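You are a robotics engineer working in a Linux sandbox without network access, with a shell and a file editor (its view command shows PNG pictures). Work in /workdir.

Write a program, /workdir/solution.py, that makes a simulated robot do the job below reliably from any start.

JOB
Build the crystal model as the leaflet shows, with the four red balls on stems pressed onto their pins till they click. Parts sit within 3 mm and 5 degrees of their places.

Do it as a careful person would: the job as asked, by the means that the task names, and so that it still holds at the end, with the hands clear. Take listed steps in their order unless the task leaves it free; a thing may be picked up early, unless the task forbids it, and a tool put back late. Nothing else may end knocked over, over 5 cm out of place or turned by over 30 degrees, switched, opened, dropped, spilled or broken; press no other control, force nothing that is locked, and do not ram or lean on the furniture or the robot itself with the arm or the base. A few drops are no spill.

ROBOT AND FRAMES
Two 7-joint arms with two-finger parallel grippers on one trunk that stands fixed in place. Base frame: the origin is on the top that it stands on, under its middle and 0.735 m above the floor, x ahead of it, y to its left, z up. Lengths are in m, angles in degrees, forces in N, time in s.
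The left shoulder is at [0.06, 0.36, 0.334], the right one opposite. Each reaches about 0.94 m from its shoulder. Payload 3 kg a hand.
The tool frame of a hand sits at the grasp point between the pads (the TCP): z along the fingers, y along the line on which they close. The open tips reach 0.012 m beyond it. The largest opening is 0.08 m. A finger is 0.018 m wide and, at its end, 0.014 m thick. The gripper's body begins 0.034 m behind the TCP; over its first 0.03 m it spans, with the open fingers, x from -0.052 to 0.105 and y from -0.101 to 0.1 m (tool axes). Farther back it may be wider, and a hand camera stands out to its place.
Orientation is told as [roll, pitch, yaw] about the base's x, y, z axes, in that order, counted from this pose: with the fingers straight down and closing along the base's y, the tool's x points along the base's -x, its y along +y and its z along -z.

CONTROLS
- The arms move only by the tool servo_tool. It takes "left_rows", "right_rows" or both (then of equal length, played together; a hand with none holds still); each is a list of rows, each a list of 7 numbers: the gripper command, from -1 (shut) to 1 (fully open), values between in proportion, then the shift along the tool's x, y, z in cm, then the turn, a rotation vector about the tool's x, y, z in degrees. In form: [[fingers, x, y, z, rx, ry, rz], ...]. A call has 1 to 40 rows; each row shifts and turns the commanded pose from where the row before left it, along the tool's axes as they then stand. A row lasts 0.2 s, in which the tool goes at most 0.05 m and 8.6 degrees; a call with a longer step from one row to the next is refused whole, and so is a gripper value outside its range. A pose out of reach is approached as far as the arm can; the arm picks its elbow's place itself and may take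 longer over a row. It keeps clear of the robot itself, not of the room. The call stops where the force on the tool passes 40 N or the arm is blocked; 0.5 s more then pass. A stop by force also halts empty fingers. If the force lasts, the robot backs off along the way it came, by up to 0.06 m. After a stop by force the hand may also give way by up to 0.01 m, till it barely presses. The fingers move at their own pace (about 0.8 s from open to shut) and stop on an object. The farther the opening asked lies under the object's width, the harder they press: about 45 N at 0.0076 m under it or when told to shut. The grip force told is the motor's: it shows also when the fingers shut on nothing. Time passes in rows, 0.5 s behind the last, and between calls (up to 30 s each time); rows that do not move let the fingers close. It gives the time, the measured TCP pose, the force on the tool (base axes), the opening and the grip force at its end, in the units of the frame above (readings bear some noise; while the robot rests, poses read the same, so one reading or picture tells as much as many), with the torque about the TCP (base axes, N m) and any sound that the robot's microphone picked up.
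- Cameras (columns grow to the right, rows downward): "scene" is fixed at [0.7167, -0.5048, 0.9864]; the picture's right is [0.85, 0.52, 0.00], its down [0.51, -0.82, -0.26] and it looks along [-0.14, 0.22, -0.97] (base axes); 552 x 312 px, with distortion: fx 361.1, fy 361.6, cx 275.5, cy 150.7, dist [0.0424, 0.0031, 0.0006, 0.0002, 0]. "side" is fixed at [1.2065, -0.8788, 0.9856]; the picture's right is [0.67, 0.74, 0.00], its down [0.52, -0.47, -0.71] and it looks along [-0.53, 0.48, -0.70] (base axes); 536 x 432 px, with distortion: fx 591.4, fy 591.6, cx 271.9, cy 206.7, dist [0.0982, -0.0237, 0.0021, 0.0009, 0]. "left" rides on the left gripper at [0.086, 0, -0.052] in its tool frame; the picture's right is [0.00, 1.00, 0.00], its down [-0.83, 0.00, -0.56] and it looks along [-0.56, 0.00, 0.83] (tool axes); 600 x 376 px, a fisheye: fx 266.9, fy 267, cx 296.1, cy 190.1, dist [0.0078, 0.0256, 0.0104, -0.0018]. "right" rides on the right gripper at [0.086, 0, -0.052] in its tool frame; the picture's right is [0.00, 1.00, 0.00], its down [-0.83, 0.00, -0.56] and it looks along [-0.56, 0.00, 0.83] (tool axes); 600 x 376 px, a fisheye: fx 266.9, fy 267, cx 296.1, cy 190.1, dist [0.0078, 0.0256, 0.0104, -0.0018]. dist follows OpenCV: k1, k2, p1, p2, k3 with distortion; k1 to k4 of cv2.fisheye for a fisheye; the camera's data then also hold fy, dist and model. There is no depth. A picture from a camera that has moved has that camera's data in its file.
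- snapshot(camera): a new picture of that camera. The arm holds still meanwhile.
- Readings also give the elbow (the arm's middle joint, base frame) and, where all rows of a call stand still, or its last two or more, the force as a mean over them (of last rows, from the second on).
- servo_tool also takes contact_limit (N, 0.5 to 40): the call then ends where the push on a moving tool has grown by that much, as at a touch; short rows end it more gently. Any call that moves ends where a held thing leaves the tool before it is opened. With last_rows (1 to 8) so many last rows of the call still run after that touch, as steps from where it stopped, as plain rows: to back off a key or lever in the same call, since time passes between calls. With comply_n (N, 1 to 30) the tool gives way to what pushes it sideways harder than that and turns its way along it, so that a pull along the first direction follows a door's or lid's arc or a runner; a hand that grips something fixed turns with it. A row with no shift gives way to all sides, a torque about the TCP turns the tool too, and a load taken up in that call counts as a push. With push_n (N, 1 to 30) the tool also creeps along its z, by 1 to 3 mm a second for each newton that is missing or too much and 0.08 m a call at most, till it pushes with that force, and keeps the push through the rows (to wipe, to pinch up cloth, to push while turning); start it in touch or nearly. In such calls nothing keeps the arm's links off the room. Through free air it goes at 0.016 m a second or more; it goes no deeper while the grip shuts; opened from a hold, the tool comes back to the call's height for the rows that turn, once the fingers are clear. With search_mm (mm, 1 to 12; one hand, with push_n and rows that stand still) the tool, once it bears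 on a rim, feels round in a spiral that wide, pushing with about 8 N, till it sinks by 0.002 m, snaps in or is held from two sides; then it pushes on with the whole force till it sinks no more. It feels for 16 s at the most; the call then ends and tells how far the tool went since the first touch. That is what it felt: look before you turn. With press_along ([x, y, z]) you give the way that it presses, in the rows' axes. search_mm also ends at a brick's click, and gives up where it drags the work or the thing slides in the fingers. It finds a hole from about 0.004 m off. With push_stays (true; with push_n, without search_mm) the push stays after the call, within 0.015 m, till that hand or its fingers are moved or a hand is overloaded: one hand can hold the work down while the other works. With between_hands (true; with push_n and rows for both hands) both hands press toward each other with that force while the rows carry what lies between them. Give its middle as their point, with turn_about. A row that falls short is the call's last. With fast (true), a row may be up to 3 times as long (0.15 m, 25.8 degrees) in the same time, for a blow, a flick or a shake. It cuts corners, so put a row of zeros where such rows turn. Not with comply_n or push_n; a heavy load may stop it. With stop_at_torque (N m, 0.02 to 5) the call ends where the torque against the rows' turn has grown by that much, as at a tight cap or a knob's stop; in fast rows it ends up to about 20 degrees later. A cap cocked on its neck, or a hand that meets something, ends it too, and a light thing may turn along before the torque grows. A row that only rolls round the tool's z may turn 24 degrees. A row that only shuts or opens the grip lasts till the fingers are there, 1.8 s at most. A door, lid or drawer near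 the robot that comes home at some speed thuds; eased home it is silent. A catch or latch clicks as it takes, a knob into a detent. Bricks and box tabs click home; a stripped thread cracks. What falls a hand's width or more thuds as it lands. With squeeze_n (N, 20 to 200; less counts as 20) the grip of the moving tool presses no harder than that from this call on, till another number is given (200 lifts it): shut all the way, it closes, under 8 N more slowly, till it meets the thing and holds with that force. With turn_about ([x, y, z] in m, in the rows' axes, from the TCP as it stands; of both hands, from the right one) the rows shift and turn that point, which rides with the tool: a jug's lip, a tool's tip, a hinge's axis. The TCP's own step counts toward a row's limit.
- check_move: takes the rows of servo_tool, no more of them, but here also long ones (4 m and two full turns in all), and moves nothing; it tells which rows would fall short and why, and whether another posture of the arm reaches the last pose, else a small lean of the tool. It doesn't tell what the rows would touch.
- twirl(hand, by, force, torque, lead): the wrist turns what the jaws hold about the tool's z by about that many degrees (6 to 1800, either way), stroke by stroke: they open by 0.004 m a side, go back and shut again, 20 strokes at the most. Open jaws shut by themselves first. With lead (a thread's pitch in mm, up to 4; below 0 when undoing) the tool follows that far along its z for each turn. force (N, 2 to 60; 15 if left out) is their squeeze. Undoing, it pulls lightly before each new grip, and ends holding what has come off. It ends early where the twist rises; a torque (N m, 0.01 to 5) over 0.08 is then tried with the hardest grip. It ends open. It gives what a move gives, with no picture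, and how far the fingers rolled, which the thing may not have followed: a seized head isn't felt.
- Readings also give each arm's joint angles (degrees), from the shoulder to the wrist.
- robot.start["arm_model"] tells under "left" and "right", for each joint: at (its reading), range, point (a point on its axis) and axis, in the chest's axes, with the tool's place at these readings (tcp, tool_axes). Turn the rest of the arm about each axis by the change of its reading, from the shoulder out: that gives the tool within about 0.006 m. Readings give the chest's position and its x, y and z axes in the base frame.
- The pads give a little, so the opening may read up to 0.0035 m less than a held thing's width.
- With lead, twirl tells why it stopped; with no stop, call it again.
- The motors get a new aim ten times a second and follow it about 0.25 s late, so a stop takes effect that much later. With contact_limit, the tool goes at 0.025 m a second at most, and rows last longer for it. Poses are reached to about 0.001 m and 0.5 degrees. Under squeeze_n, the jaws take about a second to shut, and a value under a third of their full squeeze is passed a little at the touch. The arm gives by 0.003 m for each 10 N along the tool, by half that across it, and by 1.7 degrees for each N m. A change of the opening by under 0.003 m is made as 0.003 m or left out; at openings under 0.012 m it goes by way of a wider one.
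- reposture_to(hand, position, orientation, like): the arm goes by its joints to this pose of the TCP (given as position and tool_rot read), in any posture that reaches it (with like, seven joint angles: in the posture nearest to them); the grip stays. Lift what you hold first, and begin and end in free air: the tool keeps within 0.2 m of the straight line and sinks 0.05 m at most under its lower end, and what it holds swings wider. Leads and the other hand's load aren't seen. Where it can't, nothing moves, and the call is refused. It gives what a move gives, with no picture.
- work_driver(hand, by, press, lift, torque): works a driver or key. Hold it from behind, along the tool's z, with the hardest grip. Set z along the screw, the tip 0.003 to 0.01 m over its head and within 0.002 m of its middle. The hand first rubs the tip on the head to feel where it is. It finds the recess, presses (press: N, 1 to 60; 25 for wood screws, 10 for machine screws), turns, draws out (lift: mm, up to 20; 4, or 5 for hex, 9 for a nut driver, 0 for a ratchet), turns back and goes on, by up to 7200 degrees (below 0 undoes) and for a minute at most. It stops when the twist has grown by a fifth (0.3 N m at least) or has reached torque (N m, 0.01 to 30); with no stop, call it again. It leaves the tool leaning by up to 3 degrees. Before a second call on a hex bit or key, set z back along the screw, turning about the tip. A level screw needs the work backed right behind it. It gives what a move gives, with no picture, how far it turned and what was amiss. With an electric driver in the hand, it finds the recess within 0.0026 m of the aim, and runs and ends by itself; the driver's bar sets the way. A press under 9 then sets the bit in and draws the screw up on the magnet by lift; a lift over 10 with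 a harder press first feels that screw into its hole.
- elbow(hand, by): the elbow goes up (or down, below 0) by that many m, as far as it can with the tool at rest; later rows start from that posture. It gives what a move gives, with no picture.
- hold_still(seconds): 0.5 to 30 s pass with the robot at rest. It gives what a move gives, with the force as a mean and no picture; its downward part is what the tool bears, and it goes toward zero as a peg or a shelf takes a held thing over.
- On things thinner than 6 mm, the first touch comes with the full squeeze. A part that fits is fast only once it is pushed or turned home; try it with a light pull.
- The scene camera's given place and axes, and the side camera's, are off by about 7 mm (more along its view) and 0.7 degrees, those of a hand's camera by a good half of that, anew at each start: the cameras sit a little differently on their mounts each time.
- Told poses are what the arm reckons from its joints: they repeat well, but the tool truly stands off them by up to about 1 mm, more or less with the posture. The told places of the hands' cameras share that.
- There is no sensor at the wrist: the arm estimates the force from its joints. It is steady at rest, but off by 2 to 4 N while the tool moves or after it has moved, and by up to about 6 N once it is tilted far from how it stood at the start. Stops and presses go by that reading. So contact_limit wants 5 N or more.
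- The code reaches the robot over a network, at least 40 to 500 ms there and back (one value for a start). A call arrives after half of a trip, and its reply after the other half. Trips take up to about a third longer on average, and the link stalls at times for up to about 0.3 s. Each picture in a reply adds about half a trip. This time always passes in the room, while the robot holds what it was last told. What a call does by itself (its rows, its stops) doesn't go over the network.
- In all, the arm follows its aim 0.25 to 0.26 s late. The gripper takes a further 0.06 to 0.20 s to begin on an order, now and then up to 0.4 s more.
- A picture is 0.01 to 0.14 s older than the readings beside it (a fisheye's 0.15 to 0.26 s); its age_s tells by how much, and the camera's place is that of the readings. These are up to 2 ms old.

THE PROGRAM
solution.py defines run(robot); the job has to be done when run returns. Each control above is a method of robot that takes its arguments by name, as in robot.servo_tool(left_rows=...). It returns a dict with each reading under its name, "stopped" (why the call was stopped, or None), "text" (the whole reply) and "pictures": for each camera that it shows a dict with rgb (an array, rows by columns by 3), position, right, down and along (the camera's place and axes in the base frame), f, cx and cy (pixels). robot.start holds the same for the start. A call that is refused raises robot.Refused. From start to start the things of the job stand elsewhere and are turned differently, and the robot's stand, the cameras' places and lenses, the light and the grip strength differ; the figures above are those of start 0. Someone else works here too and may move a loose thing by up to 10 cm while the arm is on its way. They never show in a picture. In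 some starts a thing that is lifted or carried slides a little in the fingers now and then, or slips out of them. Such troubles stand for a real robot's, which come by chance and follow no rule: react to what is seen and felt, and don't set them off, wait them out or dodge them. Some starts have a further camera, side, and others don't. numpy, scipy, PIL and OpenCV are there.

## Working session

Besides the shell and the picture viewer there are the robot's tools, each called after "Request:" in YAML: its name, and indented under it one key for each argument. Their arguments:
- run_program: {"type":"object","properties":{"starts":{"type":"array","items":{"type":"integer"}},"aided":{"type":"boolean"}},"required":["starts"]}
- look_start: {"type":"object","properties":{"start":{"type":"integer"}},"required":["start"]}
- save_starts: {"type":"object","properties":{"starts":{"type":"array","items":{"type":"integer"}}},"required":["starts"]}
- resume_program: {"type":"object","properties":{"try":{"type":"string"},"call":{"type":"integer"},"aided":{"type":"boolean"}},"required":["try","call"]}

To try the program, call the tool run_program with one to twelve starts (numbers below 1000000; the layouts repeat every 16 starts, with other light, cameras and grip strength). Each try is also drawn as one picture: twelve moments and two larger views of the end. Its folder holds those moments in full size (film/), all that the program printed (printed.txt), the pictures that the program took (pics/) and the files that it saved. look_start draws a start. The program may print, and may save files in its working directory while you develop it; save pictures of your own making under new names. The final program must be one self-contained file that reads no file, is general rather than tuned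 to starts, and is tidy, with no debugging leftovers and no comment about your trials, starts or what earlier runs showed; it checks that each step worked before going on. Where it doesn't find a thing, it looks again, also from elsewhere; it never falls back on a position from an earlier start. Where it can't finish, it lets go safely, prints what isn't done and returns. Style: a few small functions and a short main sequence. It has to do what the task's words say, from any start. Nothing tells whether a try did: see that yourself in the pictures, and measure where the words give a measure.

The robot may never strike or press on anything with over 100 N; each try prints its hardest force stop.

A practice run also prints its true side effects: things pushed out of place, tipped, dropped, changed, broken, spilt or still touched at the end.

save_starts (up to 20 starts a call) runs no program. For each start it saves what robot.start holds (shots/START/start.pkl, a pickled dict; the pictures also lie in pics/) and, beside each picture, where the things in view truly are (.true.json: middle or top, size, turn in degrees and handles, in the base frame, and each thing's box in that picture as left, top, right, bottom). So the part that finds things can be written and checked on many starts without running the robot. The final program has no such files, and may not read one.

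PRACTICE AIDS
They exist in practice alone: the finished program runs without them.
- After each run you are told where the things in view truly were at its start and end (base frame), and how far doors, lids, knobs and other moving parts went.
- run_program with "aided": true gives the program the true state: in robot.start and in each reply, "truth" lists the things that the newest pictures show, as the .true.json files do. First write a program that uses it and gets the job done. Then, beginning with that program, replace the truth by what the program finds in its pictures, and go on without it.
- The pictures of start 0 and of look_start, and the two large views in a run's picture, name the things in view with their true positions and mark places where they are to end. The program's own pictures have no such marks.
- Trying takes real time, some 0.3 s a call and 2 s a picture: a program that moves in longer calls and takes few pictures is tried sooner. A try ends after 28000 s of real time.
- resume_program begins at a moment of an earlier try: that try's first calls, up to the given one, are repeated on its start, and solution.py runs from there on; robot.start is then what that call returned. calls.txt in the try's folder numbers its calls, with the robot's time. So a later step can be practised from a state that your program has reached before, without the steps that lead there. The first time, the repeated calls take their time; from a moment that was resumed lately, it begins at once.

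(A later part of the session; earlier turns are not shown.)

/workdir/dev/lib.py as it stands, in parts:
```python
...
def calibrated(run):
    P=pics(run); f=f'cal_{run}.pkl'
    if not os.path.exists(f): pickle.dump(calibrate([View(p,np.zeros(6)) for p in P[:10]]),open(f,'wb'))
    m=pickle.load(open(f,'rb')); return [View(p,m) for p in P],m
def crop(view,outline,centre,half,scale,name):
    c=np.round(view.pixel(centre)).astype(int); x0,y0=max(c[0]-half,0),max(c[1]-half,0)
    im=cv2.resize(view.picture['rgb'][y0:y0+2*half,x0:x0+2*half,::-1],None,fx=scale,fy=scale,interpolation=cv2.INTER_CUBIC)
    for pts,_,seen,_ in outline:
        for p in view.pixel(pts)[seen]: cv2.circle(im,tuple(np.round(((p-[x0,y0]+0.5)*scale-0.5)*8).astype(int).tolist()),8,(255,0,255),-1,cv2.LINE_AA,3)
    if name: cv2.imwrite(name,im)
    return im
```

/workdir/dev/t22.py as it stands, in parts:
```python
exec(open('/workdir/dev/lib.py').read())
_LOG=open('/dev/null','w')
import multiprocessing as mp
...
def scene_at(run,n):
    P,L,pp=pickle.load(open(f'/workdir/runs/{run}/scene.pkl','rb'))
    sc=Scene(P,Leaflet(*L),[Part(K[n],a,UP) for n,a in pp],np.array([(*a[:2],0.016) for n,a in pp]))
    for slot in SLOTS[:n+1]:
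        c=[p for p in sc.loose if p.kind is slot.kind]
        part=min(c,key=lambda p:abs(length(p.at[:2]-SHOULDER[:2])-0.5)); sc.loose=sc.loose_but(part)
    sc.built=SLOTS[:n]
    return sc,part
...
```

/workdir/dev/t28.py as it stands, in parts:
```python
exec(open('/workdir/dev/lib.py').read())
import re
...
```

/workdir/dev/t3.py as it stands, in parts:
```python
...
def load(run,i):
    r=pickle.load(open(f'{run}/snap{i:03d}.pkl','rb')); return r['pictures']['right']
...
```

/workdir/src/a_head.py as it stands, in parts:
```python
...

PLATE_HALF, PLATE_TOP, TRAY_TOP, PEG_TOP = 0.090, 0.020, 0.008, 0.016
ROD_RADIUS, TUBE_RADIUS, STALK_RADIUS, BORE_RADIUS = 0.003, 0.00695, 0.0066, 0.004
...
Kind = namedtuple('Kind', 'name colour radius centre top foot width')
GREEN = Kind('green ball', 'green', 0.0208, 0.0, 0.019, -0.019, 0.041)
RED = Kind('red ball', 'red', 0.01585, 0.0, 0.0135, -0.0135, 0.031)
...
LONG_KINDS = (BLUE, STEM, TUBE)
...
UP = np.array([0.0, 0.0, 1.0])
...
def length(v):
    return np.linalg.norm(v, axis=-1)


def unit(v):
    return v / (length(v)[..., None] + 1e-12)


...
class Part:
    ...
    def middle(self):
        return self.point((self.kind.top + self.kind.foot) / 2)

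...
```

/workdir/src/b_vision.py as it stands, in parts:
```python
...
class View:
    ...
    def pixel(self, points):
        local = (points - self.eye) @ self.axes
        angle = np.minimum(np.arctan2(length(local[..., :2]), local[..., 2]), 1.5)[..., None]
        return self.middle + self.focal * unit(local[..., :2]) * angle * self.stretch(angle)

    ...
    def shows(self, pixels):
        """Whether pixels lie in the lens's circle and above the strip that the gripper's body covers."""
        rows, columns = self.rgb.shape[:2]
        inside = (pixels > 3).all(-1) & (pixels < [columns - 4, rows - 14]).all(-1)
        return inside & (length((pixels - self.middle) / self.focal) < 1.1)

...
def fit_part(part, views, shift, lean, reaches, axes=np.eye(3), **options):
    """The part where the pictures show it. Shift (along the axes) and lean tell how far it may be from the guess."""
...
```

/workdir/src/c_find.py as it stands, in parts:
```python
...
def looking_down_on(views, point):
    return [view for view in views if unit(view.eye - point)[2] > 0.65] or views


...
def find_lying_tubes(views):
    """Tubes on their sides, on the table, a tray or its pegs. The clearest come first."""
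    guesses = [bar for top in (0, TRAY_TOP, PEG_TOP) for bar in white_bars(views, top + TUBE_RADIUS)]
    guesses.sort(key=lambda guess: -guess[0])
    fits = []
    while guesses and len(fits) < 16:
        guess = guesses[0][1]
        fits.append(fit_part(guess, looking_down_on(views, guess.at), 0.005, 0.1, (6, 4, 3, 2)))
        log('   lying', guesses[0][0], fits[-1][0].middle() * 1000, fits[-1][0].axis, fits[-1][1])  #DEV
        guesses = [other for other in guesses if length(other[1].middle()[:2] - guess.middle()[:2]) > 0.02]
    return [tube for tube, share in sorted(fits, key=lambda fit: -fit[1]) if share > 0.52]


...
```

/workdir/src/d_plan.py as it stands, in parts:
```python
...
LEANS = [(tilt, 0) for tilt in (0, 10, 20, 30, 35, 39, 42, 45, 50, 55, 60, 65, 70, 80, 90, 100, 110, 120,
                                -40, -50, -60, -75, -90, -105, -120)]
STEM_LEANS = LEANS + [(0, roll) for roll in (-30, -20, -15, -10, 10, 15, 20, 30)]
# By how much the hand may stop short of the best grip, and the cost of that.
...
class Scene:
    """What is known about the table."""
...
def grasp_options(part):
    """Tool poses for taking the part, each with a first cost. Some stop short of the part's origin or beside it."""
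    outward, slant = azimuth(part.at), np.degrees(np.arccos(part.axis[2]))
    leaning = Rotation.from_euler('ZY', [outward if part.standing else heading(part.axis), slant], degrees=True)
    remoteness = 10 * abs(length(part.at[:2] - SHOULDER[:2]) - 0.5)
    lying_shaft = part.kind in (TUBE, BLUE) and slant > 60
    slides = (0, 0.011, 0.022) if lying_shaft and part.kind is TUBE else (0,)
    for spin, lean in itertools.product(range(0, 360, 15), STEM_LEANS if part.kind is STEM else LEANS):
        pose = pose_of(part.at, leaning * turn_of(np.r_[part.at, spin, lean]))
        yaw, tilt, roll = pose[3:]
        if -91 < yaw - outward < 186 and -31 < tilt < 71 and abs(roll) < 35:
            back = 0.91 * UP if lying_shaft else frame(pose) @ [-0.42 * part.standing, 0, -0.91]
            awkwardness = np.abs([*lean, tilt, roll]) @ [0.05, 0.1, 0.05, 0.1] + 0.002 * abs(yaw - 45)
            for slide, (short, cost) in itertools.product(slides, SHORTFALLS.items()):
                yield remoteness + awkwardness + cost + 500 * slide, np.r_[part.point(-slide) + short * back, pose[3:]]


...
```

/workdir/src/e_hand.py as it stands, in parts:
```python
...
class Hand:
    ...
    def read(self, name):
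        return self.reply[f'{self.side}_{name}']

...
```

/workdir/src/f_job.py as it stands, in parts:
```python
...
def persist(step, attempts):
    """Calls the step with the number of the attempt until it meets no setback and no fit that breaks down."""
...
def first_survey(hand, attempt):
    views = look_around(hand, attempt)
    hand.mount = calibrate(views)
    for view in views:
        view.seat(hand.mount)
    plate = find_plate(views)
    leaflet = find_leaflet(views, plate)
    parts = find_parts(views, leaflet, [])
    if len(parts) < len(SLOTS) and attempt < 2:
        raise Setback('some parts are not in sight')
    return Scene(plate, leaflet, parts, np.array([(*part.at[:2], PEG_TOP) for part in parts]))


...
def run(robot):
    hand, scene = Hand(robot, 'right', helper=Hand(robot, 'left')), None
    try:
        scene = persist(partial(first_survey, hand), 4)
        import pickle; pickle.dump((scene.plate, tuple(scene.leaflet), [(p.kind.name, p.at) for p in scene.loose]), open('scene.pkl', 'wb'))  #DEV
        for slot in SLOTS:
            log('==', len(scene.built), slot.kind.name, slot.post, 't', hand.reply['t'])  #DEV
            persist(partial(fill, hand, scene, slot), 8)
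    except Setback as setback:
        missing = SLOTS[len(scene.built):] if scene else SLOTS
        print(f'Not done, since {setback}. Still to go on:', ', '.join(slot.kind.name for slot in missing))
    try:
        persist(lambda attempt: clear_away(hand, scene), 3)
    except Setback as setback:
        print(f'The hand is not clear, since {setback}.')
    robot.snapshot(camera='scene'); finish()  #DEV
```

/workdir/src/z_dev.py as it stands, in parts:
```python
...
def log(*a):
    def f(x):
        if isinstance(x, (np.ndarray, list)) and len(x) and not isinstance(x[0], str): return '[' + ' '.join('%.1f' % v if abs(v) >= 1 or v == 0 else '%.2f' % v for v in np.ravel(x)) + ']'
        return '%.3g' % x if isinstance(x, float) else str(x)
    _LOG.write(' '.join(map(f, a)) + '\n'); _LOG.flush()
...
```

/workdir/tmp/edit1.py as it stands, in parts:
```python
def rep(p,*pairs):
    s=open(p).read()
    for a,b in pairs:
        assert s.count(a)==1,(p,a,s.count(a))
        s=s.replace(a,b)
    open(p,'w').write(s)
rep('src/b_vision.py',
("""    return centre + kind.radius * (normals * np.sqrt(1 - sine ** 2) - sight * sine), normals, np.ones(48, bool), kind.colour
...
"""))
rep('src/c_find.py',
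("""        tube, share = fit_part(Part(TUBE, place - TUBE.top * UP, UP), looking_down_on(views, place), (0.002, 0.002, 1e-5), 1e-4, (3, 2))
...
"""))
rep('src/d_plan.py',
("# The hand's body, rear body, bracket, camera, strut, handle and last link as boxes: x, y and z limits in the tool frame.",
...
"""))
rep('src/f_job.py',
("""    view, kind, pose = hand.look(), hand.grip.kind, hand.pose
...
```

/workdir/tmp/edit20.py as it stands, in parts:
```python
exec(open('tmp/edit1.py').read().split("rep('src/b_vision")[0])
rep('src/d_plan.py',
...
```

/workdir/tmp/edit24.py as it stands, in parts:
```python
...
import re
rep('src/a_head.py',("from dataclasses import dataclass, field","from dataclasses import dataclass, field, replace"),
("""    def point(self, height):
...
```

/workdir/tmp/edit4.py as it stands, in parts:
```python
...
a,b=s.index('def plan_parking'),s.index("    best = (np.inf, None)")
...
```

```bash
cd /workdir && python3 dev/anom.py 022 101 103 104 105 | grep -v -e 'survey' | uniq | cut -c1-170; grep 'lying' runs/022_start103/log.txt | sort -k9 | awk '$NF>0.5' | tail -2;  grep '   red ball on a stem' runs/022_start104/log.txt | tail -2; python3 -c "
import pickle;print(pickle.load(open('runs/022_start104/scene.pkl','rb'))[1])"
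```

```text
===== 022_start101 slots 15 real time 1.6e+03 cpu 167 | 
5 blue t=230  blue ball [265.7 -358.5 81.0] [30.4 30.0 0.0] short 0 
   #16 ! DROP 5 [257.6 -359.8 141.0]
   #16 ! setback: Setback the blue ball is not in the fingers
6 red t=344  red ball on a stem [359.3 -277.0 82.0] [45.5 -0.0 0.0] short 0 
   #20 ! DROP 6 [363.7 -270.4 142.1]
   #20 ! setback: Setback the red ball on a stem is not in the fingers
10 spacer t=644  spacer tube [364.3 -356.6 66.0] [45.6 10.0 -0.00] short 0 
   #37 ! DROP 10 [357.2 -362.6 126.3]
   #37 ! setback: Setback the spacer tube is not in the fingers
13 spacer t=847  spacer tube [307.5 -279.1 15.1] [59.0 28.2 0.00] short 23.9 
   #49 down to 229 of 118
   #50 down to 228 of 118
===== 022_start103 slots 14 real time 2.25e+03 cpu 414 | t. Not done, since no spacer tube is where the hand can take it. Still to go on: spacer tube, red ball, green bal
5 blue t=210  blue ball [266.0 -330.6 81.0] [23.1 30.0 0.00] short 0 
   #16 ! DROP 5 [259.1 -333.2 140.9]
   #16 ! setback: Setback the blue ball is not in the fingers
6 red t=314  red ball on a stem [368.1 -259.8 82.0] [48.0 -0.0 0.0] short 0 
   #20 ! DROP 6 [366.4 -267.5 141.9]
   #20 ! setback: Setback the red ball on a stem is not in the fingers
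7 red t=443  red ball on a stem [241.9 -247.9 82.0] [46.6 30.0 0.00] short 0 
   #26 ! parking 5.41 [721.8 -256.5 81.7] [-81.1 29.9 0.37] [0.00 0.00 1.00]
   #26 ! setback: Setback the red ball on a stem has to be gripped another way
10 spacer t=679  spacer tube [363.9 -340.0 66.0] [48.8 10.0 -0.00] short 0 
   #39 ! DROP 10 [365.2 -332.1 125.9]
   #39 ! setback: Setback the spacer tube is not in the fingers
13 spacer t=869  spacer tube [168.6 -321.1 66.0] [19.7 55.0 0.0] short 3.01 
   #48 ! setback: Setback no spacer tube is where the hand can take it
===== 022_start104 slots 10 real time 1.82e+03 cpu 228 | e it. Still to go on: red ball on a stem, spacer tube, spacer tube, spacer tube, spacer tube, red ball, green bal
5 blue t=217  blue ball [316.1 -236.3 81.0] [40.8 10.0 -0.00] short 0 
   #16 ! DROP 5 [308.6 -236.5 140.8]
   #16 ! setback: Setback the blue ball is not in the fingers
   #19 move [549.4 -240.8 158.4] [60.1 -41.2 -0.24]  stopped in row 13 the force on the tool change None [-2.8 -3.2 1.8] [28.1 1.7 -18.0 143.5 81.6 31.3 -121
   #19 down to 193 of 156
   #20 move [548.4 -242.5 158.2] [60.1 -40.9 -0.02]  stopped in row 15 the force on the tool change None [-2.6 -4.0 0.50] [27.2 3.6 -17.1 143.1 83.8 31.5 -12
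   #20 down to 181 of 156
   #21 move [548.8 -241.5 158.5] [60.0 -40.6 -0.10]  stopped in row 15 the force on the tool change None [-1.6 -3.0 0.80] [26.3 3.4 -16.0 143.2 83.6 30.9 -12
   #21 down to 181 of 156
   #22 move [549.8 -240.2 158.7] [60.0 -40.3 0.01]  stopped in row 13 the force on the tool change None [-3.2 -3.5 1.4] [25.8 2.0 -15.2 143.4 80.6 30.3 -120.
   #22 down to 190 of 156
   #23 move [548.1 -240.2 158.6] [59.9 -39.9 0.12]  stopped in row 13 the force on the tool change None [0.60 -4.6 0.50] [25.1 1.6 -14.4 143.6 80.3 29.9 -119
   #23 down to 192 of 156
   #24 move [550.8 -242.0 158.4] [59.9 -39.7 0.37]  stopped in row 11 the force on the tool change None [-1.6 0.10 1.3] [24.4 0.20 -13.9 143.5 75.1 30.4 -115
   #24 down to 204 of 156
   #25 down to 238 of 156
   #27 down to 208 of 156
   #27 ! setback: Setback the blue ball did not go on its post
   #27 ! parking 4.64 [700.9 -254.5 81.9] [129.4 -39.5 0.15] [-0.00 -0.00 1.00]
6 red t=490  red ball on a stem [403.1 -147.1 82.0] [-43.2 -0.0 0.0] short 0 
   #31 ! DROP 6 [411.3 -148.9 142.1]
   #31 ! setback: Setback the red ball on a stem is not in the fingers
9 red t=721  red ball on a stem [213.7 -165.9 82.0] [21.6 50.0 -0.00] short 0 
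   #43 ! setback: Setback no red ball on a stem is where the hand can take it
===== 022_start105 slots 15 real time 2.45e+03 cpu 266 | 
5 blue t=231  blue ball [265.3 -302.7 81.0] [0.59 30.0 0.00] short 0 
   #16 ! DROP 5 [273.8 -302.6 141.0]
   #16 ! setback: Setback the blue ball is not in the fingers
   #16 ! aside spacer tube [355.3 -342.4 66.0]
   #18 ! parking 6.01 [747.5 -250.8 68.1] [-81.0 11.0 0.47] [0.00 0.00 1.00]
   #18 ! aside spacer tube [310.5 -322.5 66.0]
   #20 ! parking 7.78 [750.0 -286.8 67.1] [-83.9 30.1 0.30] [0.00 0.00 1.00]
   #21 ! setback: Setback the blue ball is not in the fingers
   #21 ! aside red ball on a stem [268.5 -216.5 82.0]
   #23 ! parking 6.91 [714.9 -289.7 81.6] [36.2 0.39 -14.0] [0.00 -0.00 1.00]
   #23 ! aside spacer tube [220.8 -282.9 66.0]
   #25 ! parking 9.59 [822.2 -282.8 66.3] [-84.2 39.2 -0.28] [-0.00 -0.00 1.00]
   #25 hover [0.53 0.82 0.00] share 0.438
   #26 ! setback: Setback the blue ball is not in the fingers
   #26 ! aside red ball on a stem [326.4 -241.7 82.0]
   #28 ! parking 8.66 [786.1 -285.0 82.2] [-24.1 0.65 -9.2] [-0.00 -0.00 1.00]
   #28 ! aside red ball on a stem [384.4 -267.6 82.0]
   #30 ! parking 11.9 [752.3 -323.0 81.4] [-86.9 0.06 0.57] [0.00 0.00 1.00]
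   #33 move [551.1 -238.7 157.7] [59.9 -39.4 -0.08]  stopped in row 15 the force on the tool change None [-1.2 2.8 -1.0] [31.7 4.2 -20.7 142.5 82.7 30.3 -122
   #33 down to 180 of 156
9 red t=892  red ball on a stem [210.7 -189.5 82.0] [33.5 50.0 0.0] short 0 
   #47 ! DROP 9 [206.5 -195.1 141.9]
   #47 ! setback: Setback the red ball on a stem is not in the fingers
   #49 ! parking 107 [350.4 -282.7 28.0] [79.6 30.0 0.0] [-0.19 -0.98 -0.00]
   #49 ! setback: Setback the red ball on a stem has to be gripped another way
   #52 plate [-0.01 -0.07] -0.00231 share 0.208
   #52 ! setback: Setback the base plate is no longer where it was
   #53 plate [-0.15 0.35] 0.0122 share 0.25
   #53 ! setback: Setback the base plate is no longer where it was
   #53 ! parking 6.98 [297.7 -230.5 80.6] [-61.2 90.0 0.37] [0.00 0.00 1.00]
13 spacer t=1.4e+03  spacer tube [176.4 -261.1 66.0] [40.4 42.0 0.0] short 0 
   #67 ! DROP 13 [183.7 -260.9 126.1]
   #67 ! setback: Setback the spacer tube is not in the fingers
   lying 0.7585895 [453.7 -359.3 9.1] [-0.06 1.00 -0.02] 0.506
   lying 0.7536581 [454.5 -361.4 9.2] [-0.05 0.99 0.15] 0.507
   red ball on a stem [443.4 -133.3 13.8] [0.63 0.78 0.00]
   red ball on a stem [443.6 -133.3 13.7] [0.63 0.78 0.01]
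(array([ 0.57268971, -0.10029025,  0.        ]), array([[ 0.99952618,  0.03078019, -0.        ],
       [-0.01536611,  0.49898415,  0.86647487],
       [ 0.02667026, -0.86606432,  0.49922069]]), np.float64(-0.22086621092286673), np.float64(0.22530791254417284), np.float64(0.2986067569783868))
```

```bash
cd /workdir && python3 - <<'E'
import cv2,numpy as np,glob
ims=[]
for s in (103,104):
    f=sorted(glob.glob(f'/workdir/runs/022_start{s}/pics/*_scene.png'),key=lambda f:int(f.split('/')[-1].split('_')[0]))[-1]
    ims.append(cv2.resize(cv2.imread(f),None,fx=1.4,fy=1.4,interpolation=cv2.INTER_CUBIC))
cv2.imwrite('/workdir/tmp/m.png',np.hstack(ims))
E
```

```text
(no output)
```

View /workdir/tmp/m.png

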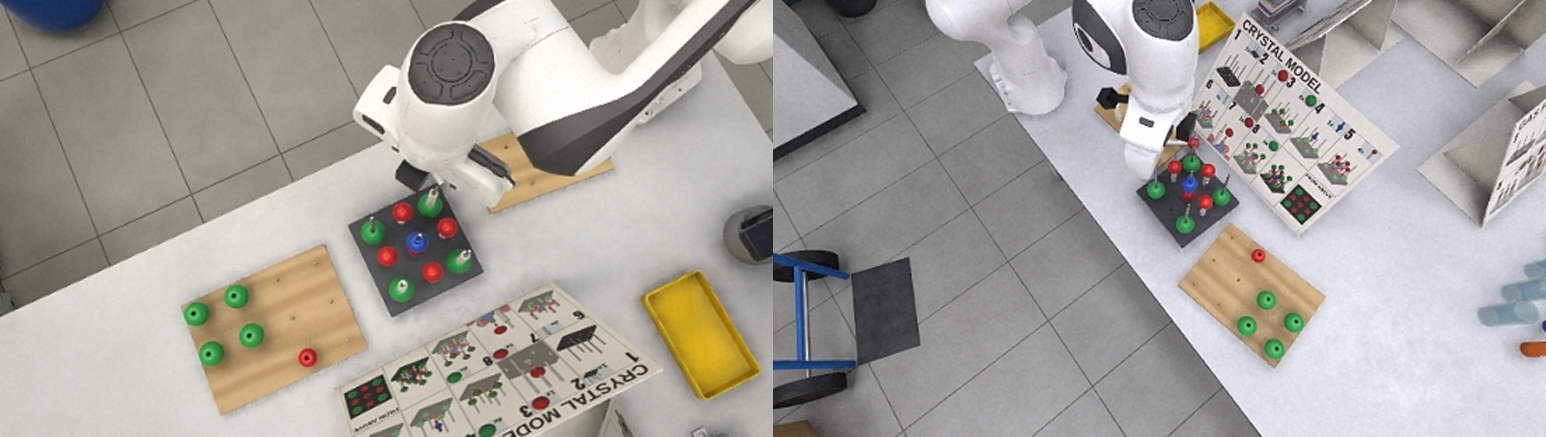

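```bash
cd /workdir && cat > dev/t29.py <<'E'
exec(open('/workdir/dev/lib.py').read())
_LOG=open('/dev/null','w')
run='022_start103'
V,m=calibrated(run); V=V[-10:]
_,_,parts=pickle.load(open(f'/workdir/runs/{run}/scene.pkl','rb'))
ims=[]
for name,k in (('spacer tube',0),('spacer tube',3),('blue ball',0),('red ball on a stem',0),('green ball',0),('red ball',0)):
    c=sorted([at for n,at in parts if n==name],key=lambda a:a[0]+(a[1] if 'green' in name else 0))[k]
    p=np.r_[c[:2],0.016]
    ok=[v for v in V if v.shows(v.pixel(p)) and unit(v.eye-p)[2]<0.88]
    v=min(ok,key=lambda v:length(v.eye-p)/np.sqrt(1-unit(v.eye-p)[2]**2))
    side=unit(np.cross(UP,v.eye-p))
    pts=np.array([np.r_[c[:2],z]+s*side for z in (0.008,0.016,0.024,0.032) for s in(-0.006,0.006)])
    im=crop(v,[(pts,0,np.ones(len(pts),bool),0)],p,20,6,None); cv2.putText(im,name[:12],(2,14),0,.5,(0,0,255)); ims.append(cv2.resize(im,(240,240)))
cv2.imwrite('m.png',np.hstack(ims))
E
python3 dev/t29.py; grep 'lying' runs/022_start103/log.txt | tail -32 | awk '{print $2,$3,$4,$5,$NF}' | sort -k5 -r | head -8; cat runs/*/log.txt | grep -c lying
```

```text
0.7536581 [454.5 -361.4 9.2] 0.507
0.47960767 [492.5 -80.9 9.5] 0.444
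0.55628854 [357.6 -284.0 5.3] 0.442
0.72615033 [454.8 -359.4 10.5] 0.438
0.5419364 [356.7 -283.0 5.1] 0.433
0.5747638 [549.6 94.3 19.2] 0.406
0.48330998 [732.7 -71.7 14.7] 0.375
0.45426735 [852.4 -170.2 5.7] 0.369
688
```

View /workdir/tmp/m.png

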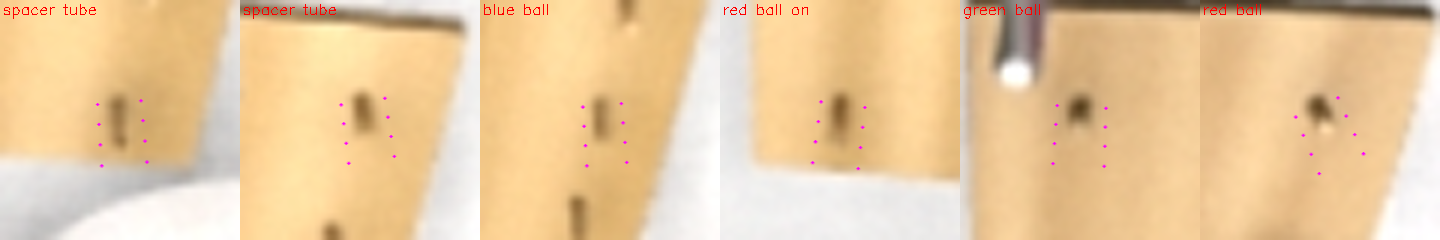

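```bash
cd /workdir && python3 - <<'E'
import glob,re,numpy as np
for f in sorted(glob.glob('runs/0[12]*/log.txt')):
    cur=[]
    for l in open(f):
        if l.startswith('   lying'):
            n=[float(x) for x in re.findall(r'-?\d+\.?\d*(?:e-?\d+)?',l)]; cur.append((n[0]+n[-1],n[0],n[-1],n[1],n[2],n[3]))
        elif cur:
            cur.sort(reverse=True); print(f.split('/')[1],' | '.join('%.2f=%.2f+%.2f (%d %d %d)'%c for c in cur[:3])); cur=[]
E
```

```text
016_start101 1.55=0.95+0.60 (513 -243 28) | 1.05=0.61+0.44 (497 -268 29) | 1.02=0.53+0.49 (351 -301 7)
016_start101 1.50=0.95+0.54 (505 -254 28) | 1.04=0.60+0.44 (544 -107 17) | 1.04=0.53+0.51 (351 -301 6)
016_start101 1.50=0.95+0.55 (513 -244 28) | 1.03=0.66+0.38 (525 -222 9) | 1.03=0.62+0.41 (547 -108 18)
016_start101 1.56=0.94+0.62 (513 -243 28) | 0.99=0.55+0.44 (350 -301 2) | 0.94=0.54+0.40 (545 -106 16)
016_start101 1.55=0.95+0.60 (513 -243 28) | 1.05=0.57+0.49 (350 -301 5) | 0.99=0.56+0.43 (546 -108 19)
016_start101 1.50=0.95+0.55 (513 -243 27) | 1.07=0.66+0.41 (551 -108 15) | 1.00=0.63+0.36 (525 -229 13)
016_start101 1.51=0.94+0.57 (513 -243 28) | 1.00=0.52+0.48 (352 -301 8) | 0.99=0.55+0.44 (546 -105 13)
016_start101 1.51=0.94+0.56 (513 -243 28) | 0.99=0.59+0.40 (550 -105 12) | 0.97=0.56+0.41 (351 -301 5)
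016_start103 1.66=0.99+0.66 (360 -271 18) | 1.10=0.66+0.45 (187 -324 18) | 1.03=0.63+0.41 (382 -267 12)
016_start103 1.18=0.57+0.61 (175 13 4) | 1.15=0.78+0.38 (618 99 13) | 1.03=0.55+0.47 (357 -283 7)
016_start103 1.22=0.58+0.64 (196 15 3) | 1.15=0.74+0.41 (647 98 13) | 1.06=0.71+0.35 (613 99 13)
016_start103 1.07=0.70+0.37 (671 97 9) | 0.97=0.69+0.28 (647 95 5) | 0.95=0.53+0.42 (355 -283 3)
016_start103 0.94=0.58+0.36 (650 14 4) | 0.93=0.50+0.43 (357 -283 8) | 0.90=0.53+0.37 (346 -281 11)
016_start104 1.57=0.99+0.58 (445 -217 19) | 1.09=0.64+0.45 (439 -166 6) | 1.01=0.68+0.34 (256 -239 25)
016_start104 1.58=0.99+0.59 (446 -217 20) | 1.04=0.66+0.38 (647 -232 17) | 0.98=0.54+0.44 (372 -172 6)
016_start104 1.59=0.99+0.61 (445 -216 20) | 1.07=0.73+0.34 (695 -7 12) | 1.06=0.55+0.51 (393 -173 10)
016_start104 1.58=0.99+0.59 (446 -217 20) | 0.97=0.61+0.36 (488 80 14) | 0.96=0.53+0.43 (54 -278 20)
016_start104 1.62=0.99+0.63 (445 -216 19) | 1.09=0.79+0.30 (686 4 11) | 1.09=0.74+0.34 (658 5 7)
016_start104 1.60=0.98+0.62 (445 -216 21) | 1.11=0.78+0.33 (693 -6 8) | 1.02=0.62+0.40 (647 -229 19)
016_start104 1.61=0.99+0.61 (446 -217 20) | 1.01=0.70+0.30 (684 0 13) | 0.98=0.62+0.36 (647 -233 17)
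016_start104 1.59=0.99+0.60 (446 -216 20) | 1.06=0.55+0.51 (394 -173 10) | 1.05=0.79+0.27 (679 11 16)
016_start106 1.28=0.70+0.58 (315 -172 4) | 1.14=0.70+0.44 (647 -260 20) | 1.01=0.75+0.26 (728 -8 12)
016_start108 1.29=0.74+0.55 (412 -374 11) | 0.93=0.62+0.31 (736 -9 6) | 0.88=0.52+0.35 (233 -231 6)
016_start108 0.99=0.67+0.32 (744 -21 7) | 0.95=0.60+0.34 (49 -276 24) | 0.87=0.53+0.35 (873 -236 9)
018_start103 1.02=0.55+0.47 (356 -283 4) | 1.02=0.52+0.50 (551 -80 19) | 1.01=0.68+0.33 (675 99 7)
019_start111 1.43=0.89+0.54 (135 -324 7) | 0.97=0.68+0.29 (749 2 4) | 0.92=0.50+0.42 (644 -90 19)
019_start111 1.40=0.88+0.51 (137 -325 9) | 1.16=0.81+0.34 (748 9 7) | 1.00=0.63+0.37 (755 -22 17)
019_start111 1.40=0.88+0.52 (136 -323 7) | 0.97=0.70+0.27 (745 3 8) | 0.89=0.57+0.32 (757 -26 23)
019_start111 1.43=0.89+0.54 (132 -325 2) | 1.07=0.77+0.30 (750 7 6) | 0.88=0.50+0.39 (637 -83 12)
019_start111 1.35=0.87+0.48 (136 -325 8) | 1.07=0.77+0.30 (743 9 4) | 0.95=0.66+0.30 (1096 -537 6)
019_start111 1.42=0.88+0.54 (134 -324 4) | 1.03=0.68+0.35 (747 1 5) | 0.92=0.50+0.42 (640 -91 19)
019_start111 1.45=0.89+0.57 (134 -324 3) | 1.06=0.78+0.28 (749 9 3) | 1.02=0.62+0.40 (641 -88 16)
021_start114 1.12=0.71+0.40 (742 -63 8) | 1.07=0.83+0.24 (738 -41 7) | 0.96=0.62+0.34 (712 -60 19)
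022_start101 1.64=0.99+0.64 (296 -297 14) | 1.15=0.67+0.48 (302 -285 16) | 1.08=0.65+0.43 (282 -320 13)
022_start103 1.26=0.76+0.51 (453 -359 9) | 1.14=0.68+0.47 (189 -325 19) | 1.03=0.55+0.47 (357 -283 5)
022_start103 1.21=0.75+0.46 (454 -359 9) | 1.08=0.64+0.45 (603 97 14) | 1.02=0.56+0.47 (356 -283 5)
022_start103 1.24=0.77+0.48 (455 -359 11) | 1.01=0.55+0.46 (355 -282 4) | 0.99=0.70+0.29 (543 -294 20)
022_start103 1.17=0.75+0.42 (455 -362 12) | 1.08=0.59+0.49 (549 95 18) | 0.97=0.55+0.43 (357 -283 9)
022_start103 1.29=0.80+0.48 (454 -359 8) | 1.02=0.55+0.47 (356 -283 4) | 1.01=0.72+0.29 (679 16 20)
022_start103 1.20=0.77+0.43 (454 -359 11) | 1.05=0.73+0.32 (679 11 12) | 0.99=0.70+0.29 (676 101 8)
022_start103 1.26=0.75+0.51 (454 -361 9) | 1.02=0.73+0.29 (682 2 18) | 1.00=0.56+0.44 (357 -284 5)
022_start103 1.16=0.73+0.44 (454 -359 10) | 1.01=0.68+0.33 (543 -294 26) | 0.97=0.54+0.43 (356 -283 5)
022_start105 1.77=0.99+0.77 (215 -257 15) | 1.06=0.68+0.39 (191 -258 7) | 0.89=0.56+0.34 (236 -255 18)
```

```bash
cd /workdir && cat > dev/lying.py <<'E'
import glob,re,sys
for f in sorted(glob.glob('/workdir/runs/%s*/log.txt'%(sys.argv[1] if len(sys.argv)>1 else '0[12]'))):
    L=open(f).read().split('\n'); plan=None
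    for i,l in enumerate(L):
        if l.startswith('  plan'): plan=l
        if l.startswith('    hover') and plan.rstrip().endswith(']') and 'green' not in plan and 'red ball [' not in plan:
            nxt=[x for x in L[i+1:i+9] if x.split() and x.split()[0] in('shut','grip','!') and 'nearby' not in x and 'slid' not in x][:2]
            if 'setback' in nxt[0]: nxt=nxt[:1]
            print(f.split('/')[3][:3]+f.split('/')[3][9:],re.sub(r'cost \S+ ','',re.sub(r'\.\d+ ',' ',plan[7:11]+plan[plan.index('[')-1:].split(' short')[0]))+plan[plan.index(' short'):].replace('cost','c'),'H',l[10:l.index(' q')].replace('share ',''),'|',' '.join(re.sub(r'(\] \[| axis).*','',x.strip()).replace('! setback: Setback ','') for x in nxt))
E
python3 dev/lying.py | grep -v 'touched' | cut -c1-215
```

```text
0100 blue [306 -262 81.0] [36 20 0.0] short 0 c 5.58 room 12.2 [40.4 12.2 109.2 58.3] H [0.52 0.73 0.00] 0.901 | shut [0.23 -0.03 0.19 grip [1.1 0.76 0.56]
0100 red  [394 -174 82.0] [44 0 0.0] short 0 c 3.88 room 23.3 [84.6 23.3 128.1 62.0] H [0.77 0.80 0.01] 0.848 | shut [0.18 0.53 -0.51 grip [0.86 0.78 -1.0]
0100 red  [331 -179 82.0] [48 0 0.0] short 0 c 4.45 room 20.5 [28.9 20.5 107.4 62.0] H [0.56 0.70 0.01] 0.863 | shut [0.05 -0.19 0.19 grip [0.47 0.70 -0.70]
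0100 red  [267 -185 82.0] [130 0 10.0] short 0 c 7.75 room 10.5 [10.5 14.1 94.4 55.5] H [-0.37 0.40 0.02] 0.963 | shut [0.05 -0.12 -0.04 grip [0.54 0.08 -0.79]
0100 red  [204 -190 82.0] [49 50 0.0] short 0 c 10.3 room 14.3 [115.8 14.3 59.1 58.6] H [1.1 0.81 -0.01] 1 | shut [0.20 0.00 0.57 grip [0.23 0.63 0.52]
0100 spac [404 -253 66.0] [32 0 0.0] short 0 c 2.93 room 21.5 [66.0 21.5 116.0 46.0] H [-0.13 0.35 -0.01] 0.969 | shut [-0.06 0.41 0.10 grip [-0.97 0.77 0.49]
0100 spac [355 -258 66.0] [49 0 0.0] short 0 c 3.39 room 19.6 [19.6 38.7 98.5 46.0] H [0.14 0.59 -0.00] 0.641 | shut [0.22 0.59 -0.50 grip [-0.82 0.80 0.45]
0100 spac [257 -266 66.0] [40 30 0.0] short 0 c 7.48 room 18.2 [35.1 18.2 107.1 42.6] H [0.47 0.77 0.00] 0.75 | shut [0.47 -0.10 -0.07 grip [-0.29 0.62 0.63]
0100 spac [208 -270 66.0] [46 39 0.0] short 0 c 8.53 room 24 [26.2 24.0 101.6 42.4] H [0.43 0.44 -0.00] 0.734 | shut [0.13 0.16 0.11 grip [0.01 0.63 0.64]
01015 blue [302 -367 81.0] [28 20 0.0] short 0 c 5.82 room 12.4 [13.8 12.4 83.3 58.3] H [-0.25 0.21 -0.00] 0.855 | shut [0.92 0.18 0.55 grip [1.1 0.45 0.60]
01015 red  [401 -292 82.0] [41 0 0.0] short 0 c 4.23 room 20.1 [50.9 20.1 121.1 62.0] H [-0.04 0.22 0.01] 0.873 | shut [0.27 0.09 -0.21 grip [0.86 0.84 -0.49]
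01015 red  [338 -288 82.0] [59 0 10.0] short 0 c 6.93 room 9.76 [19.7 9.8 100.4 55.5] H [0.01 0.30 0.01] 0.912 | shut [0.06 -0.24 0.25 grip [0.99 0.66 -0.12]
01015 red  [275 -285 82.0] [49 50 0.0] short 0 c 9.87 room 10.3 [108.4 10.3 105.7 58.6] H [-0.04 0.44 -0.00] 1 | shut [-0.42 0.04 0.13 grip [0.21 0.31 -0.42]
01015 red  [211 -282 82.0] [42 50 0.0] short 0 c 10.8 room 39.9 [61.8 39.9 127.8 58.6] H [0.24 0.54 -0.01] 1 | shut [-0.21 0.11 -0.39 grip [0.49 0.34 -0.57]Traceback (most recent call last):
  File "/workdir/dev/lying.py", line 8, in <module>
    if 'setback' in nxt[0]: nxt=nxt[:1]
                    ~~~^^^
IndexError: list index out of range
```

```bash
cd /workdir && sed -i "s/if 'setback' in nxt\[0\]/if nxt and 'setback' in nxt[0]/" dev/lying.py && python3 dev/lying.py '0[12][6-92]' | grep -v 'touched' | grep -v '^012' | sed 's/ c [0-9.]* / /' | cut -c1-200
```

```text
016103 spac [338 -273 14.9] [5 11 0.00] short 8.19 room 4.27 [-0.98 -0.10 -0.16] H [2.3 -0.07 0.00] 0.375 | shut [0.42 0.70 8.6 grip [0.57 0.30 8.7]
016106 spac [335 -164 5.6] [200 -5 0.00] short 8.19 room 3.77 [0.94 0.34 0.07] H [-1.9 -2.5 -0.00] 0.391 | shut [0.14 0.16 7.5 grip [1.5 0.63 7.5]
016108 spac [433 -379 11.2] [167 0 0.00] short 10 room 4.11 [0.98 -0.21 0.01] H [-2.9 1.7 0.00] 0.547 | shut [-0.30 -0.75 9.9 grip [1.8 -0.39 14.9]
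017110 red  [238 -177 21.3] [45 28 0.00] short 10 room 4.01 [-0.69 -0.71 0.15] H [0.59 0.19 0.00] 0.821 | shut [-0.49 0.46 10.3 grip [0.71 0.62 9.4]
017110 red  [703 -256 21.9] [158 -5 0.00] short 2.73 room 5.36 [0.93 -0.36 -0.09] H [-1.8 0.31 -0.01] 0.917 | shut [0.23 -0.70 2.7 grip [1.5 0.16 1.8]
018103 red  [293 -77 14.1] [75 -0 -0.00] short 5.46 room 4.15 [0.25 0.97 0.00] H [0.60 0.94 0.00] 0.541 | shut [0.65 0.36 5.3 grip [1.9 0.46 4.1]
018103 red  [758 -256 22.8] [95 -3 0.0] short 2.73 room 7.93 [0.10 -0.99 0.11] H [-0.77 0.91 -0.01] 0.827 | shut [-0.07 0.31 2.2 grip [0.36 0.18 1.6]
022101 spac [307 -279 15.1] [59 28 0.00] short 23.9 room 4.12 [0.52 0.86 0.03] H [-1.4 -0.37 -0.00] 0.542 | shut [-23.7 0.35 -1.5 grip [-25.0 0.91 -0.60]
022103 red  [357 -232 22.7] [94 24 -0.00] short 2.73 room 5.13 [-0.08 0.99 0.09] H [0.39 0.54 0.00] 0.786 | shut [-0.17 -0.11 3.5 grip [0.59 -0.20 2.3]
022104 blue [291 -377 18.9] [-38 45 0.00] short 2.73 room 9.11 [0.78 -0.62 0.08] H [0.56 -0.05 -0.00] 0.636 | shut [-1.9 -0.23 1.7 grip [-0.90 -0.03 0.96]
022105 blue [281 -296 34.9] [-23 30 28.6] short 8.19 room 4.01 [0.81 -0.51 0.29] H [0.11 0.38 0.00] 0.568 | the blue ball is not in the fingers
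022105 blue [242 -246 33.4] [-9 9 -28.6] short 8.19 room 3.42 [-0.91 0.31 0.29] H [0.53 0.82 0.00] 0.438 | the blue ball is not in the fingers
022105 blue [298 -255 34.0] [1 34 0.0] short 0 room 13.5 [0.96 0.03 0.27] H [0.41 0.35 -0.01] 0.795 | shut [0.05 0.20 -0.32 grip [0.75 0.73 -0.94]
022105 red  [190 -239 21.6] [79 36 0.00] short 2.73 room 3.22 [-0.18 -0.98 0.11] H [0.72 -0.01 0.00] 0.803 | shut [-0.07 0.17 2.9 grip [-0.09 0.42 2.4]
022105 red  [349 -280 21.9] [78 9 0.00] short 2.73 room 6.05 [-0.20 -0.97 0.17] H [0.41 0.66 -0.01] 0.852 | shut [-0.21 -0.15 2.7 grip [0.24 0.61 2.0]
022105 spac [236 -256 16.7] [4 47 0.00] short 8.19 room 4.37 [1.00 0.07 0.05] H [0.54 0.78 0.00] 0.625 | shut [-5.6 0.20 6.2 grip [-5.7 0.54 6.3]
022114 blue [239 -250 33.8] [46 33 -14.4] short 5.46 room 3.62 [0.61 0.74 0.28] H [5.2 -4.9 0.00] 0.25 | the blue ball is no longer where it was
022114 blue [255 -266 34.0] [28 21 -28.7] short 5.46 room 5.01 [0.76 0.58 0.27] H [0.43 0.03 -0.00] 0.807 | the blue ball is not in the fingers
022114 blue [213 -308 32.0] [25 43 -14.6] short 2.73 room 7.06 [-0.90 -0.37 0.23] H [0.52 0.22 -0.00] 0.471 | shut [-1.9 0.63 1.6 grip [-2.1 0.33 1.7]
022114 blue [840 -361 22.2] [108 -13 0.00] short 8.19 room 5.1 [0.32 -0.94 -0.06] H [-1.1 2.6 0.01] 0.469 | shut [2.2 -0.07 7.4 the blue ball is not in the fingers
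```

```bash
cd /workdir && cat dev/drops.py | head -20; python3 dev/drops.py | cut -c1-170 | tail -40
```

```text
import re,glob,collections,numpy as np
picks=collections.Counter(); runs=0
for f in sorted(glob.glob('/workdir/runs/0*/log.txt')):
    L=open(f).read().split('\n'); plan=None; runs+=1
    for i,l in enumerate(L):
        m=re.match(r'\s+plan (.*?) \[(.*?)\] \[(.*?)\]',l)
        if m: plan=(m[1],np.array(m[2].split(),float),np.array(m[3].split(),float))
        if l.startswith('    shut') and plan: picks[plan[0], int(round(plan[2][1]/10)*10)]+=1
        if l.startswith('=='): slot=l.split()[1]
        if ('left the tool' in l and 'move' in l) and plan:
            m=re.match(r'\s+move \[(.*?)\].*?miss \[(.*?)\].*row (\d+)',l)
            p=np.array(m[1].split(),float)+np.array(m[2].split(),float)
            print(f.split('/')[3],slot,plan[0],'tilt',plan[2][1],'moved',np.round(p-plan[1]),'row',m[3])
        if '! slid' in l and plan: print('      slid',f.split('/')[3],slot,plan[0],l.strip()[:50])
print(runs); print(sorted(picks.items()))
010_start15 10 spacer tube tilt 0.0 moved [149.  79. 160.] row 4
011_start22 4 green ball tilt 0.0 moved [-0. -0. 61.] row 3
011_start31 2 green ball tilt 0.0 moved [-0.  1. 60.] row 3
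014_start47 1 green ball tilt -0.0 moved [ -1.   0. 164.] row 4
      slid 014_start47 5 blue ball ! slid [-0.77 0.50 -11.2] 0.359 0.739
014_start48 16 green ball tilt -0.0 moved [-154.   30.  184.] row 9
014_start57 1 green ball tilt -0.0 moved [-1. -0. 60.] row 3
015_start58 1 green ball tilt -0.0 moved [ -1.   0. 180.] row 4
015_start58 17 green ball tilt 30.0 moved [-42.  -3. 184.] row 6
015_start61 1 green ball tilt -0.0 moved [ -1.   1. 184.] row 5
      slid 015_start65 10 spacer tube ! slid [-0.13 0.56 -11.2] 0.469 0.641
      slid 015_start69 11 spacer tube ! slid [0.71 1.6 -7.1] 0.5 0.797
015_start74 0 red ball tilt -0.0 moved [-216.  -14.  141.] row 7
015_start74 0 red ball tilt -0.0 moved [-216.  -14.  186.] row 1
015_start74 6 red ball on a stem tilt -0.0 moved [ 1.  1. 28.] row 7
      slid 016_start102 2 green ball ! slid [-0.68 -0.58 -19.5] 0.02 0.656
016_start102 2 green ball tilt -0.0 moved [-118.   65.  170.] row 5
016_start106 2 green ball tilt -0.0 moved [-16.  17. 184.] row 6
      slid 016_start108 13 spacer tube ! slid [2.2 -0.08 -5.0] 0.431 0.5
016_start108 13 spacer tube tilt 0.63 moved [-44.  40. 246.] row 5
020_start114 5 blue ball tilt 30.0 moved [ 0.  0. 60.] row 3
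020_start115 17 green ball tilt 30.0 moved [-5.  0. 35.] row 8
020_start119 2 green ball tilt -0.0 moved [ -1.   0. 182.] row 5
020_start119 5 blue ball tilt 30.0 moved [-0.  0. 60.] row 3
      slid 020_start122 4 green ball ! slid [0.24 0.38 -10.7] 0.0938 0.812
021_start114 16 green ball tilt 10.0 moved [ -1.   1. 179.] row 4
      slid 021_start119 4 green ball ! slid [-0.06 0.97 -19.7] 0.111 0.781
021_start119 4 green ball tilt -0.0 moved [-190.  -71.  153.] row 8
022_start100 5 spacer tube tilt 10.0 moved [394.  52. 156.] row 28
022_start114 1 green ball tilt -0.0 moved [  0.   2. 182.] row 5
022_start114 3 green ball tilt -0.0 moved [  1.   2. 164.] row 4
022_start114 5 blue ball tilt -13.5 moved [-2.  3. 68.] row 3
90
[(('blue ball', -10), 1), (('blue ball', 0), 2), (('blue ball', 10), 11), (('blue ball', 20), 29), (('blue ball', 30), 51), (('blue ball', 40), 1), (('blue ball', 50), 1)
```

```bash
cd /workdir && cat > tmp/edit21.py <<'E'
exec(open('tmp/edit1.py').read().split("rep('src/b_vision")[0])
rep('src/a_head.py',
("PLATE_HALF, PLATE_TOP, TRAY_TOP, PEG_TOP = 0.090, 0.020, 0.008, 0.016","PLATE_HALF, PLATE_TOP, TRAY_TOP, SHORT_PEG_TOP, LONG_PEG_TOP = 0.090, 0.020, 0.008, 0.016, 0.023"))
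rep('src/c_find.py',
("for top in (0, TRAY_TOP, PEG_TOP)","for top in (0, TRAY_TOP, SHORT_PEG_TOP)"),
("""        guess = guesses[0][1]
        fits.append(fit_part(guess, looking_down_on(views, guess.at), 0.005, 0.1, (6, 4, 3, 2)))
        log('   lying', guesses[0][0], fits[-1][0].middle() * 1000, fits[-1][0].axis, fits[-1][1])  #DEV
""","""        score, guess = guesses[0]
        tube, share = fit_part(guess, looking_down_on(views, guess.at), 0.005, 0.1, (6, 4, 3, 2))
        fits.append((score + share, tube))
        log('   lying', score, tube.middle() * 1000, tube.axis, share)  #DEV
"""),
("return [tube for tube, share in sorted(fits, key=lambda fit: -fit[1]) if share > 0.52]","return [tube for support, tube in sorted(fits, key=lambda fit: -fit[0]) if support > 1.12]"))
rep('src/f_job.py',
("    return Scene(plate, leaflet, parts, np.array([(*part.at[:2], PEG_TOP) for part in parts]))",
"""    pegs = [(*part.at[:2], LONG_PEG_TOP if part.kind in LONG_KINDS else SHORT_PEG_TOP) for part in parts]
    return Scene(plate, leaflet, parts, np.array(pegs))"""),
("persist(partial(fill, hand, scene, slot), 8)","persist(partial(fill, hand, scene, slot), 10)"))
rep('src/d_plan.py',
("STEM_LEANS = LEANS + [(0, roll) for roll in (-30, -20, -15, -10, 10, 15, 20, 30)]",
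"STEM_LEANS = [*LEANS, *itertools.product((0, -90, 90), (-35, -30, -20, -15, -10, 10, 15, 20, 30, 35))]"),
("and abs(roll) < 35:","and abs(roll) < (20 if lying_shaft else 33):"))
E
python3 tmp/edit21.py; python3 dev/build.py; grep -n PEG_TOP dev/*.py | cut -c1-160; cat dev/t22.py; grep -h '  setting' runs/020*/log.txt | awk '{print $4}' | sort | uniq -c
```

```text
1424 lines
exec(open('/workdir/dev/lib.py').read())
_LOG=open('/dev/null','w')
import multiprocessing as mp
K={k.name:k for k in(GREEN,RED,BLUE,STEM,TUBE)}
T0=[]
EXTRA=[(t,0) for t in (120,130,140,150,160,-20,-30,-45,-60,-75,-90,-105,-120)]
def scene_at(run,n):
    P,L,pp=pickle.load(open(f'/workdir/runs/{run}/scene.pkl','rb'))
    sc=Scene(P,Leaflet(*L),[Part(K[n],a,UP) for n,a in pp],np.array([(*a[:2],0.016) for n,a in pp]))
    for slot in SLOTS[:n+1]:
        c=[p for p in sc.loose if p.kind is slot.kind]
        part=min(c,key=lambda p:abs(length(p.at[:2]-SHOULDER[:2])-0.5)); sc.loose=sc.loose_but(part)
    sc.built=SLOTS[:n]
    return sc,part
def feasible(sc,part):
    ob=sc.obstacles(part)
    for p in [part]+([part.flipped()] if part.kind is not STEM else []):
        for c,pose in sorted(grasp_options(p),key=lambda o:-o[0]):
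            if grasp_room(pose,p,ob)>=LEAST_ROOM: return True
    return False
def one(seed):
    global TILTS
    r=np.random.default_rng(seed); n=r.choice([5,5,6,7,8,9,10,11,12,13])
    sc,src=scene_at('020_start%d'%r.integers(112,124),n); kind=src.kind
    ob=sc.obstacles()
    while True:
        xy=src.at[:2]+r.normal(0,0.05,2)+(r.random()<0.3)*r.random()*(sc.plate[:2]-src.at[:2])
        a=r.uniform(0,2*np.pi); ax=unit(np.array([np.cos(a),np.sin(a),{STEM:0.13,BLUE:0.24,TUBE:0}[kind]]))
        tray=length(sc.pegs[:,:2]-xy).min()<0.045
        part=Part(kind,np.zeros(3),ax); part.at=np.r_[xy,0]-part.middle(); part.at[2]+=TRAY_TOP*tray-part.lowest()
        s=part.spheres()
        if xy[1]>-0.43 and (length(s[:,None,:3]-ob[:,:3])-s[:,3:]-ob[:,3]).min()>-0.002 and not on_leaflet(sc.leaflet,part.middle()) and abs(xy-sc.plate[:2]).max()>0.09: break
    standing=list(sc.loose); out=[]
    for extra in (0,):
        TILTS=T0+EXTRA*extra
        for clear in (0,1):
            sc.loose=[] if clear else standing
            out.append(feasible(sc,part))
    return kind.name,out,np.round(xy*1000)
if __name__=='__main__':
    with mp.Pool() as p: R=p.map(one,range(400))
    for k in (BLUE,STEM,TUBE):
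        print(k.name,sum(r[0]==k.name for r in R),'now, clear, extra, both',np.mean([r[1] for r in R if r[0]==k.name],0).round(2))
    print([(r[0][:3],*r[2].tolist()) for r in R if not r[1][1]][:60])
     41 0.096
      3 0.118
      8 0.136
      4 0.137
      6 0.141
      4 0.142
      2 0.146
     62 0.147
     51 0.151
      6 0.152
      3 0.157
     12 0.162
```

```bash
cd /workdir && sed -i 's/np.array(\[(\*a\[:2\],0.016) for n,a in pp\])/np.array([(*a[:2],LONG_PEG_TOP if K[n] in LONG_KINDS else SHORT_PEG_TOP) for n,a in pp])/; s/range(400)/range(300)/' dev/t22.py && time python3 dev/t22.py
```

```text
blue ball 58 now, clear, extra, both [0.34 0.98]
red ball on a stem 117 now, clear, extra, both [0.56 0.81]
spacer tube 125 now, clear, extra, both [0.69 0.76]
[('spa', 391.0, -273.0), ('spa', 457.0, -158.0), ('spa', 86.0, -243.0), ('red', 167.0, -199.0), ('spa', 214.0, -376.0), ('spa', 241.0, -341.0), ('red', 212.0, -271.0), ('spa', 195.0, -343.0), ('red', 176.0, -222.0), ('spa', 394.0, -240.0), ('red', 133.0, -225.0), ('spa', 172.0, -324.0), ('red', 276.0, -245.0), ('spa', 441.0, -220.0), ('spa', 257.0, -380.0), ('spa', 387.0, -254.0), ('spa', 293.0, -297.0), ('spa', 156.0, -288.0), ('spa', 393.0, -236.0), ('red', 229.0, -299.0), ('spa', 375.0, -324.0), ('red', 204.0, -250.0), ('spa', 159.0, -241.0), ('spa', 203.0, -348.0), ('red', 172.0, -296.0), ('red', 177.0, -163.0), ('red', 113.0, -168.0), ('red', 131.0, -229.0), ('spa', 105.0, -256.0), ('red', 226.0, -261.0), ('spa', 453.0, -236.0), ('red', 342.0, -91.0), ('blu', 196.0, -304.0), ('spa', 455.0, -223.0), ('red', 199.0, -278.0), ('spa', 194.0, -252.0), ('spa', 102.0, -216.0), ('red', 171.0, -225.0), ('spa', 212.0, -282.0), ('spa', 169.0, -350.0), ('red', 393.0, -119.0), ('spa', 280.0, -320.0), ('red', 271.0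, -308.0), ('red', 194.0, -217.0), ('red', 442.0, -204.0), ('spa', 170.0, -321.0), ('spa', 386.0, -182.0), ('red', 414.0, -218.0), ('spa', 393.0, -252.0), ('red', 150.0, -215.0), ('red', 187.0, -319.0), ('spa', 444.0, -350.0), ('spa', 132.0, -276.0)]
real	1m19.293s
user	2m34.859s
sys	0m0.177s
```

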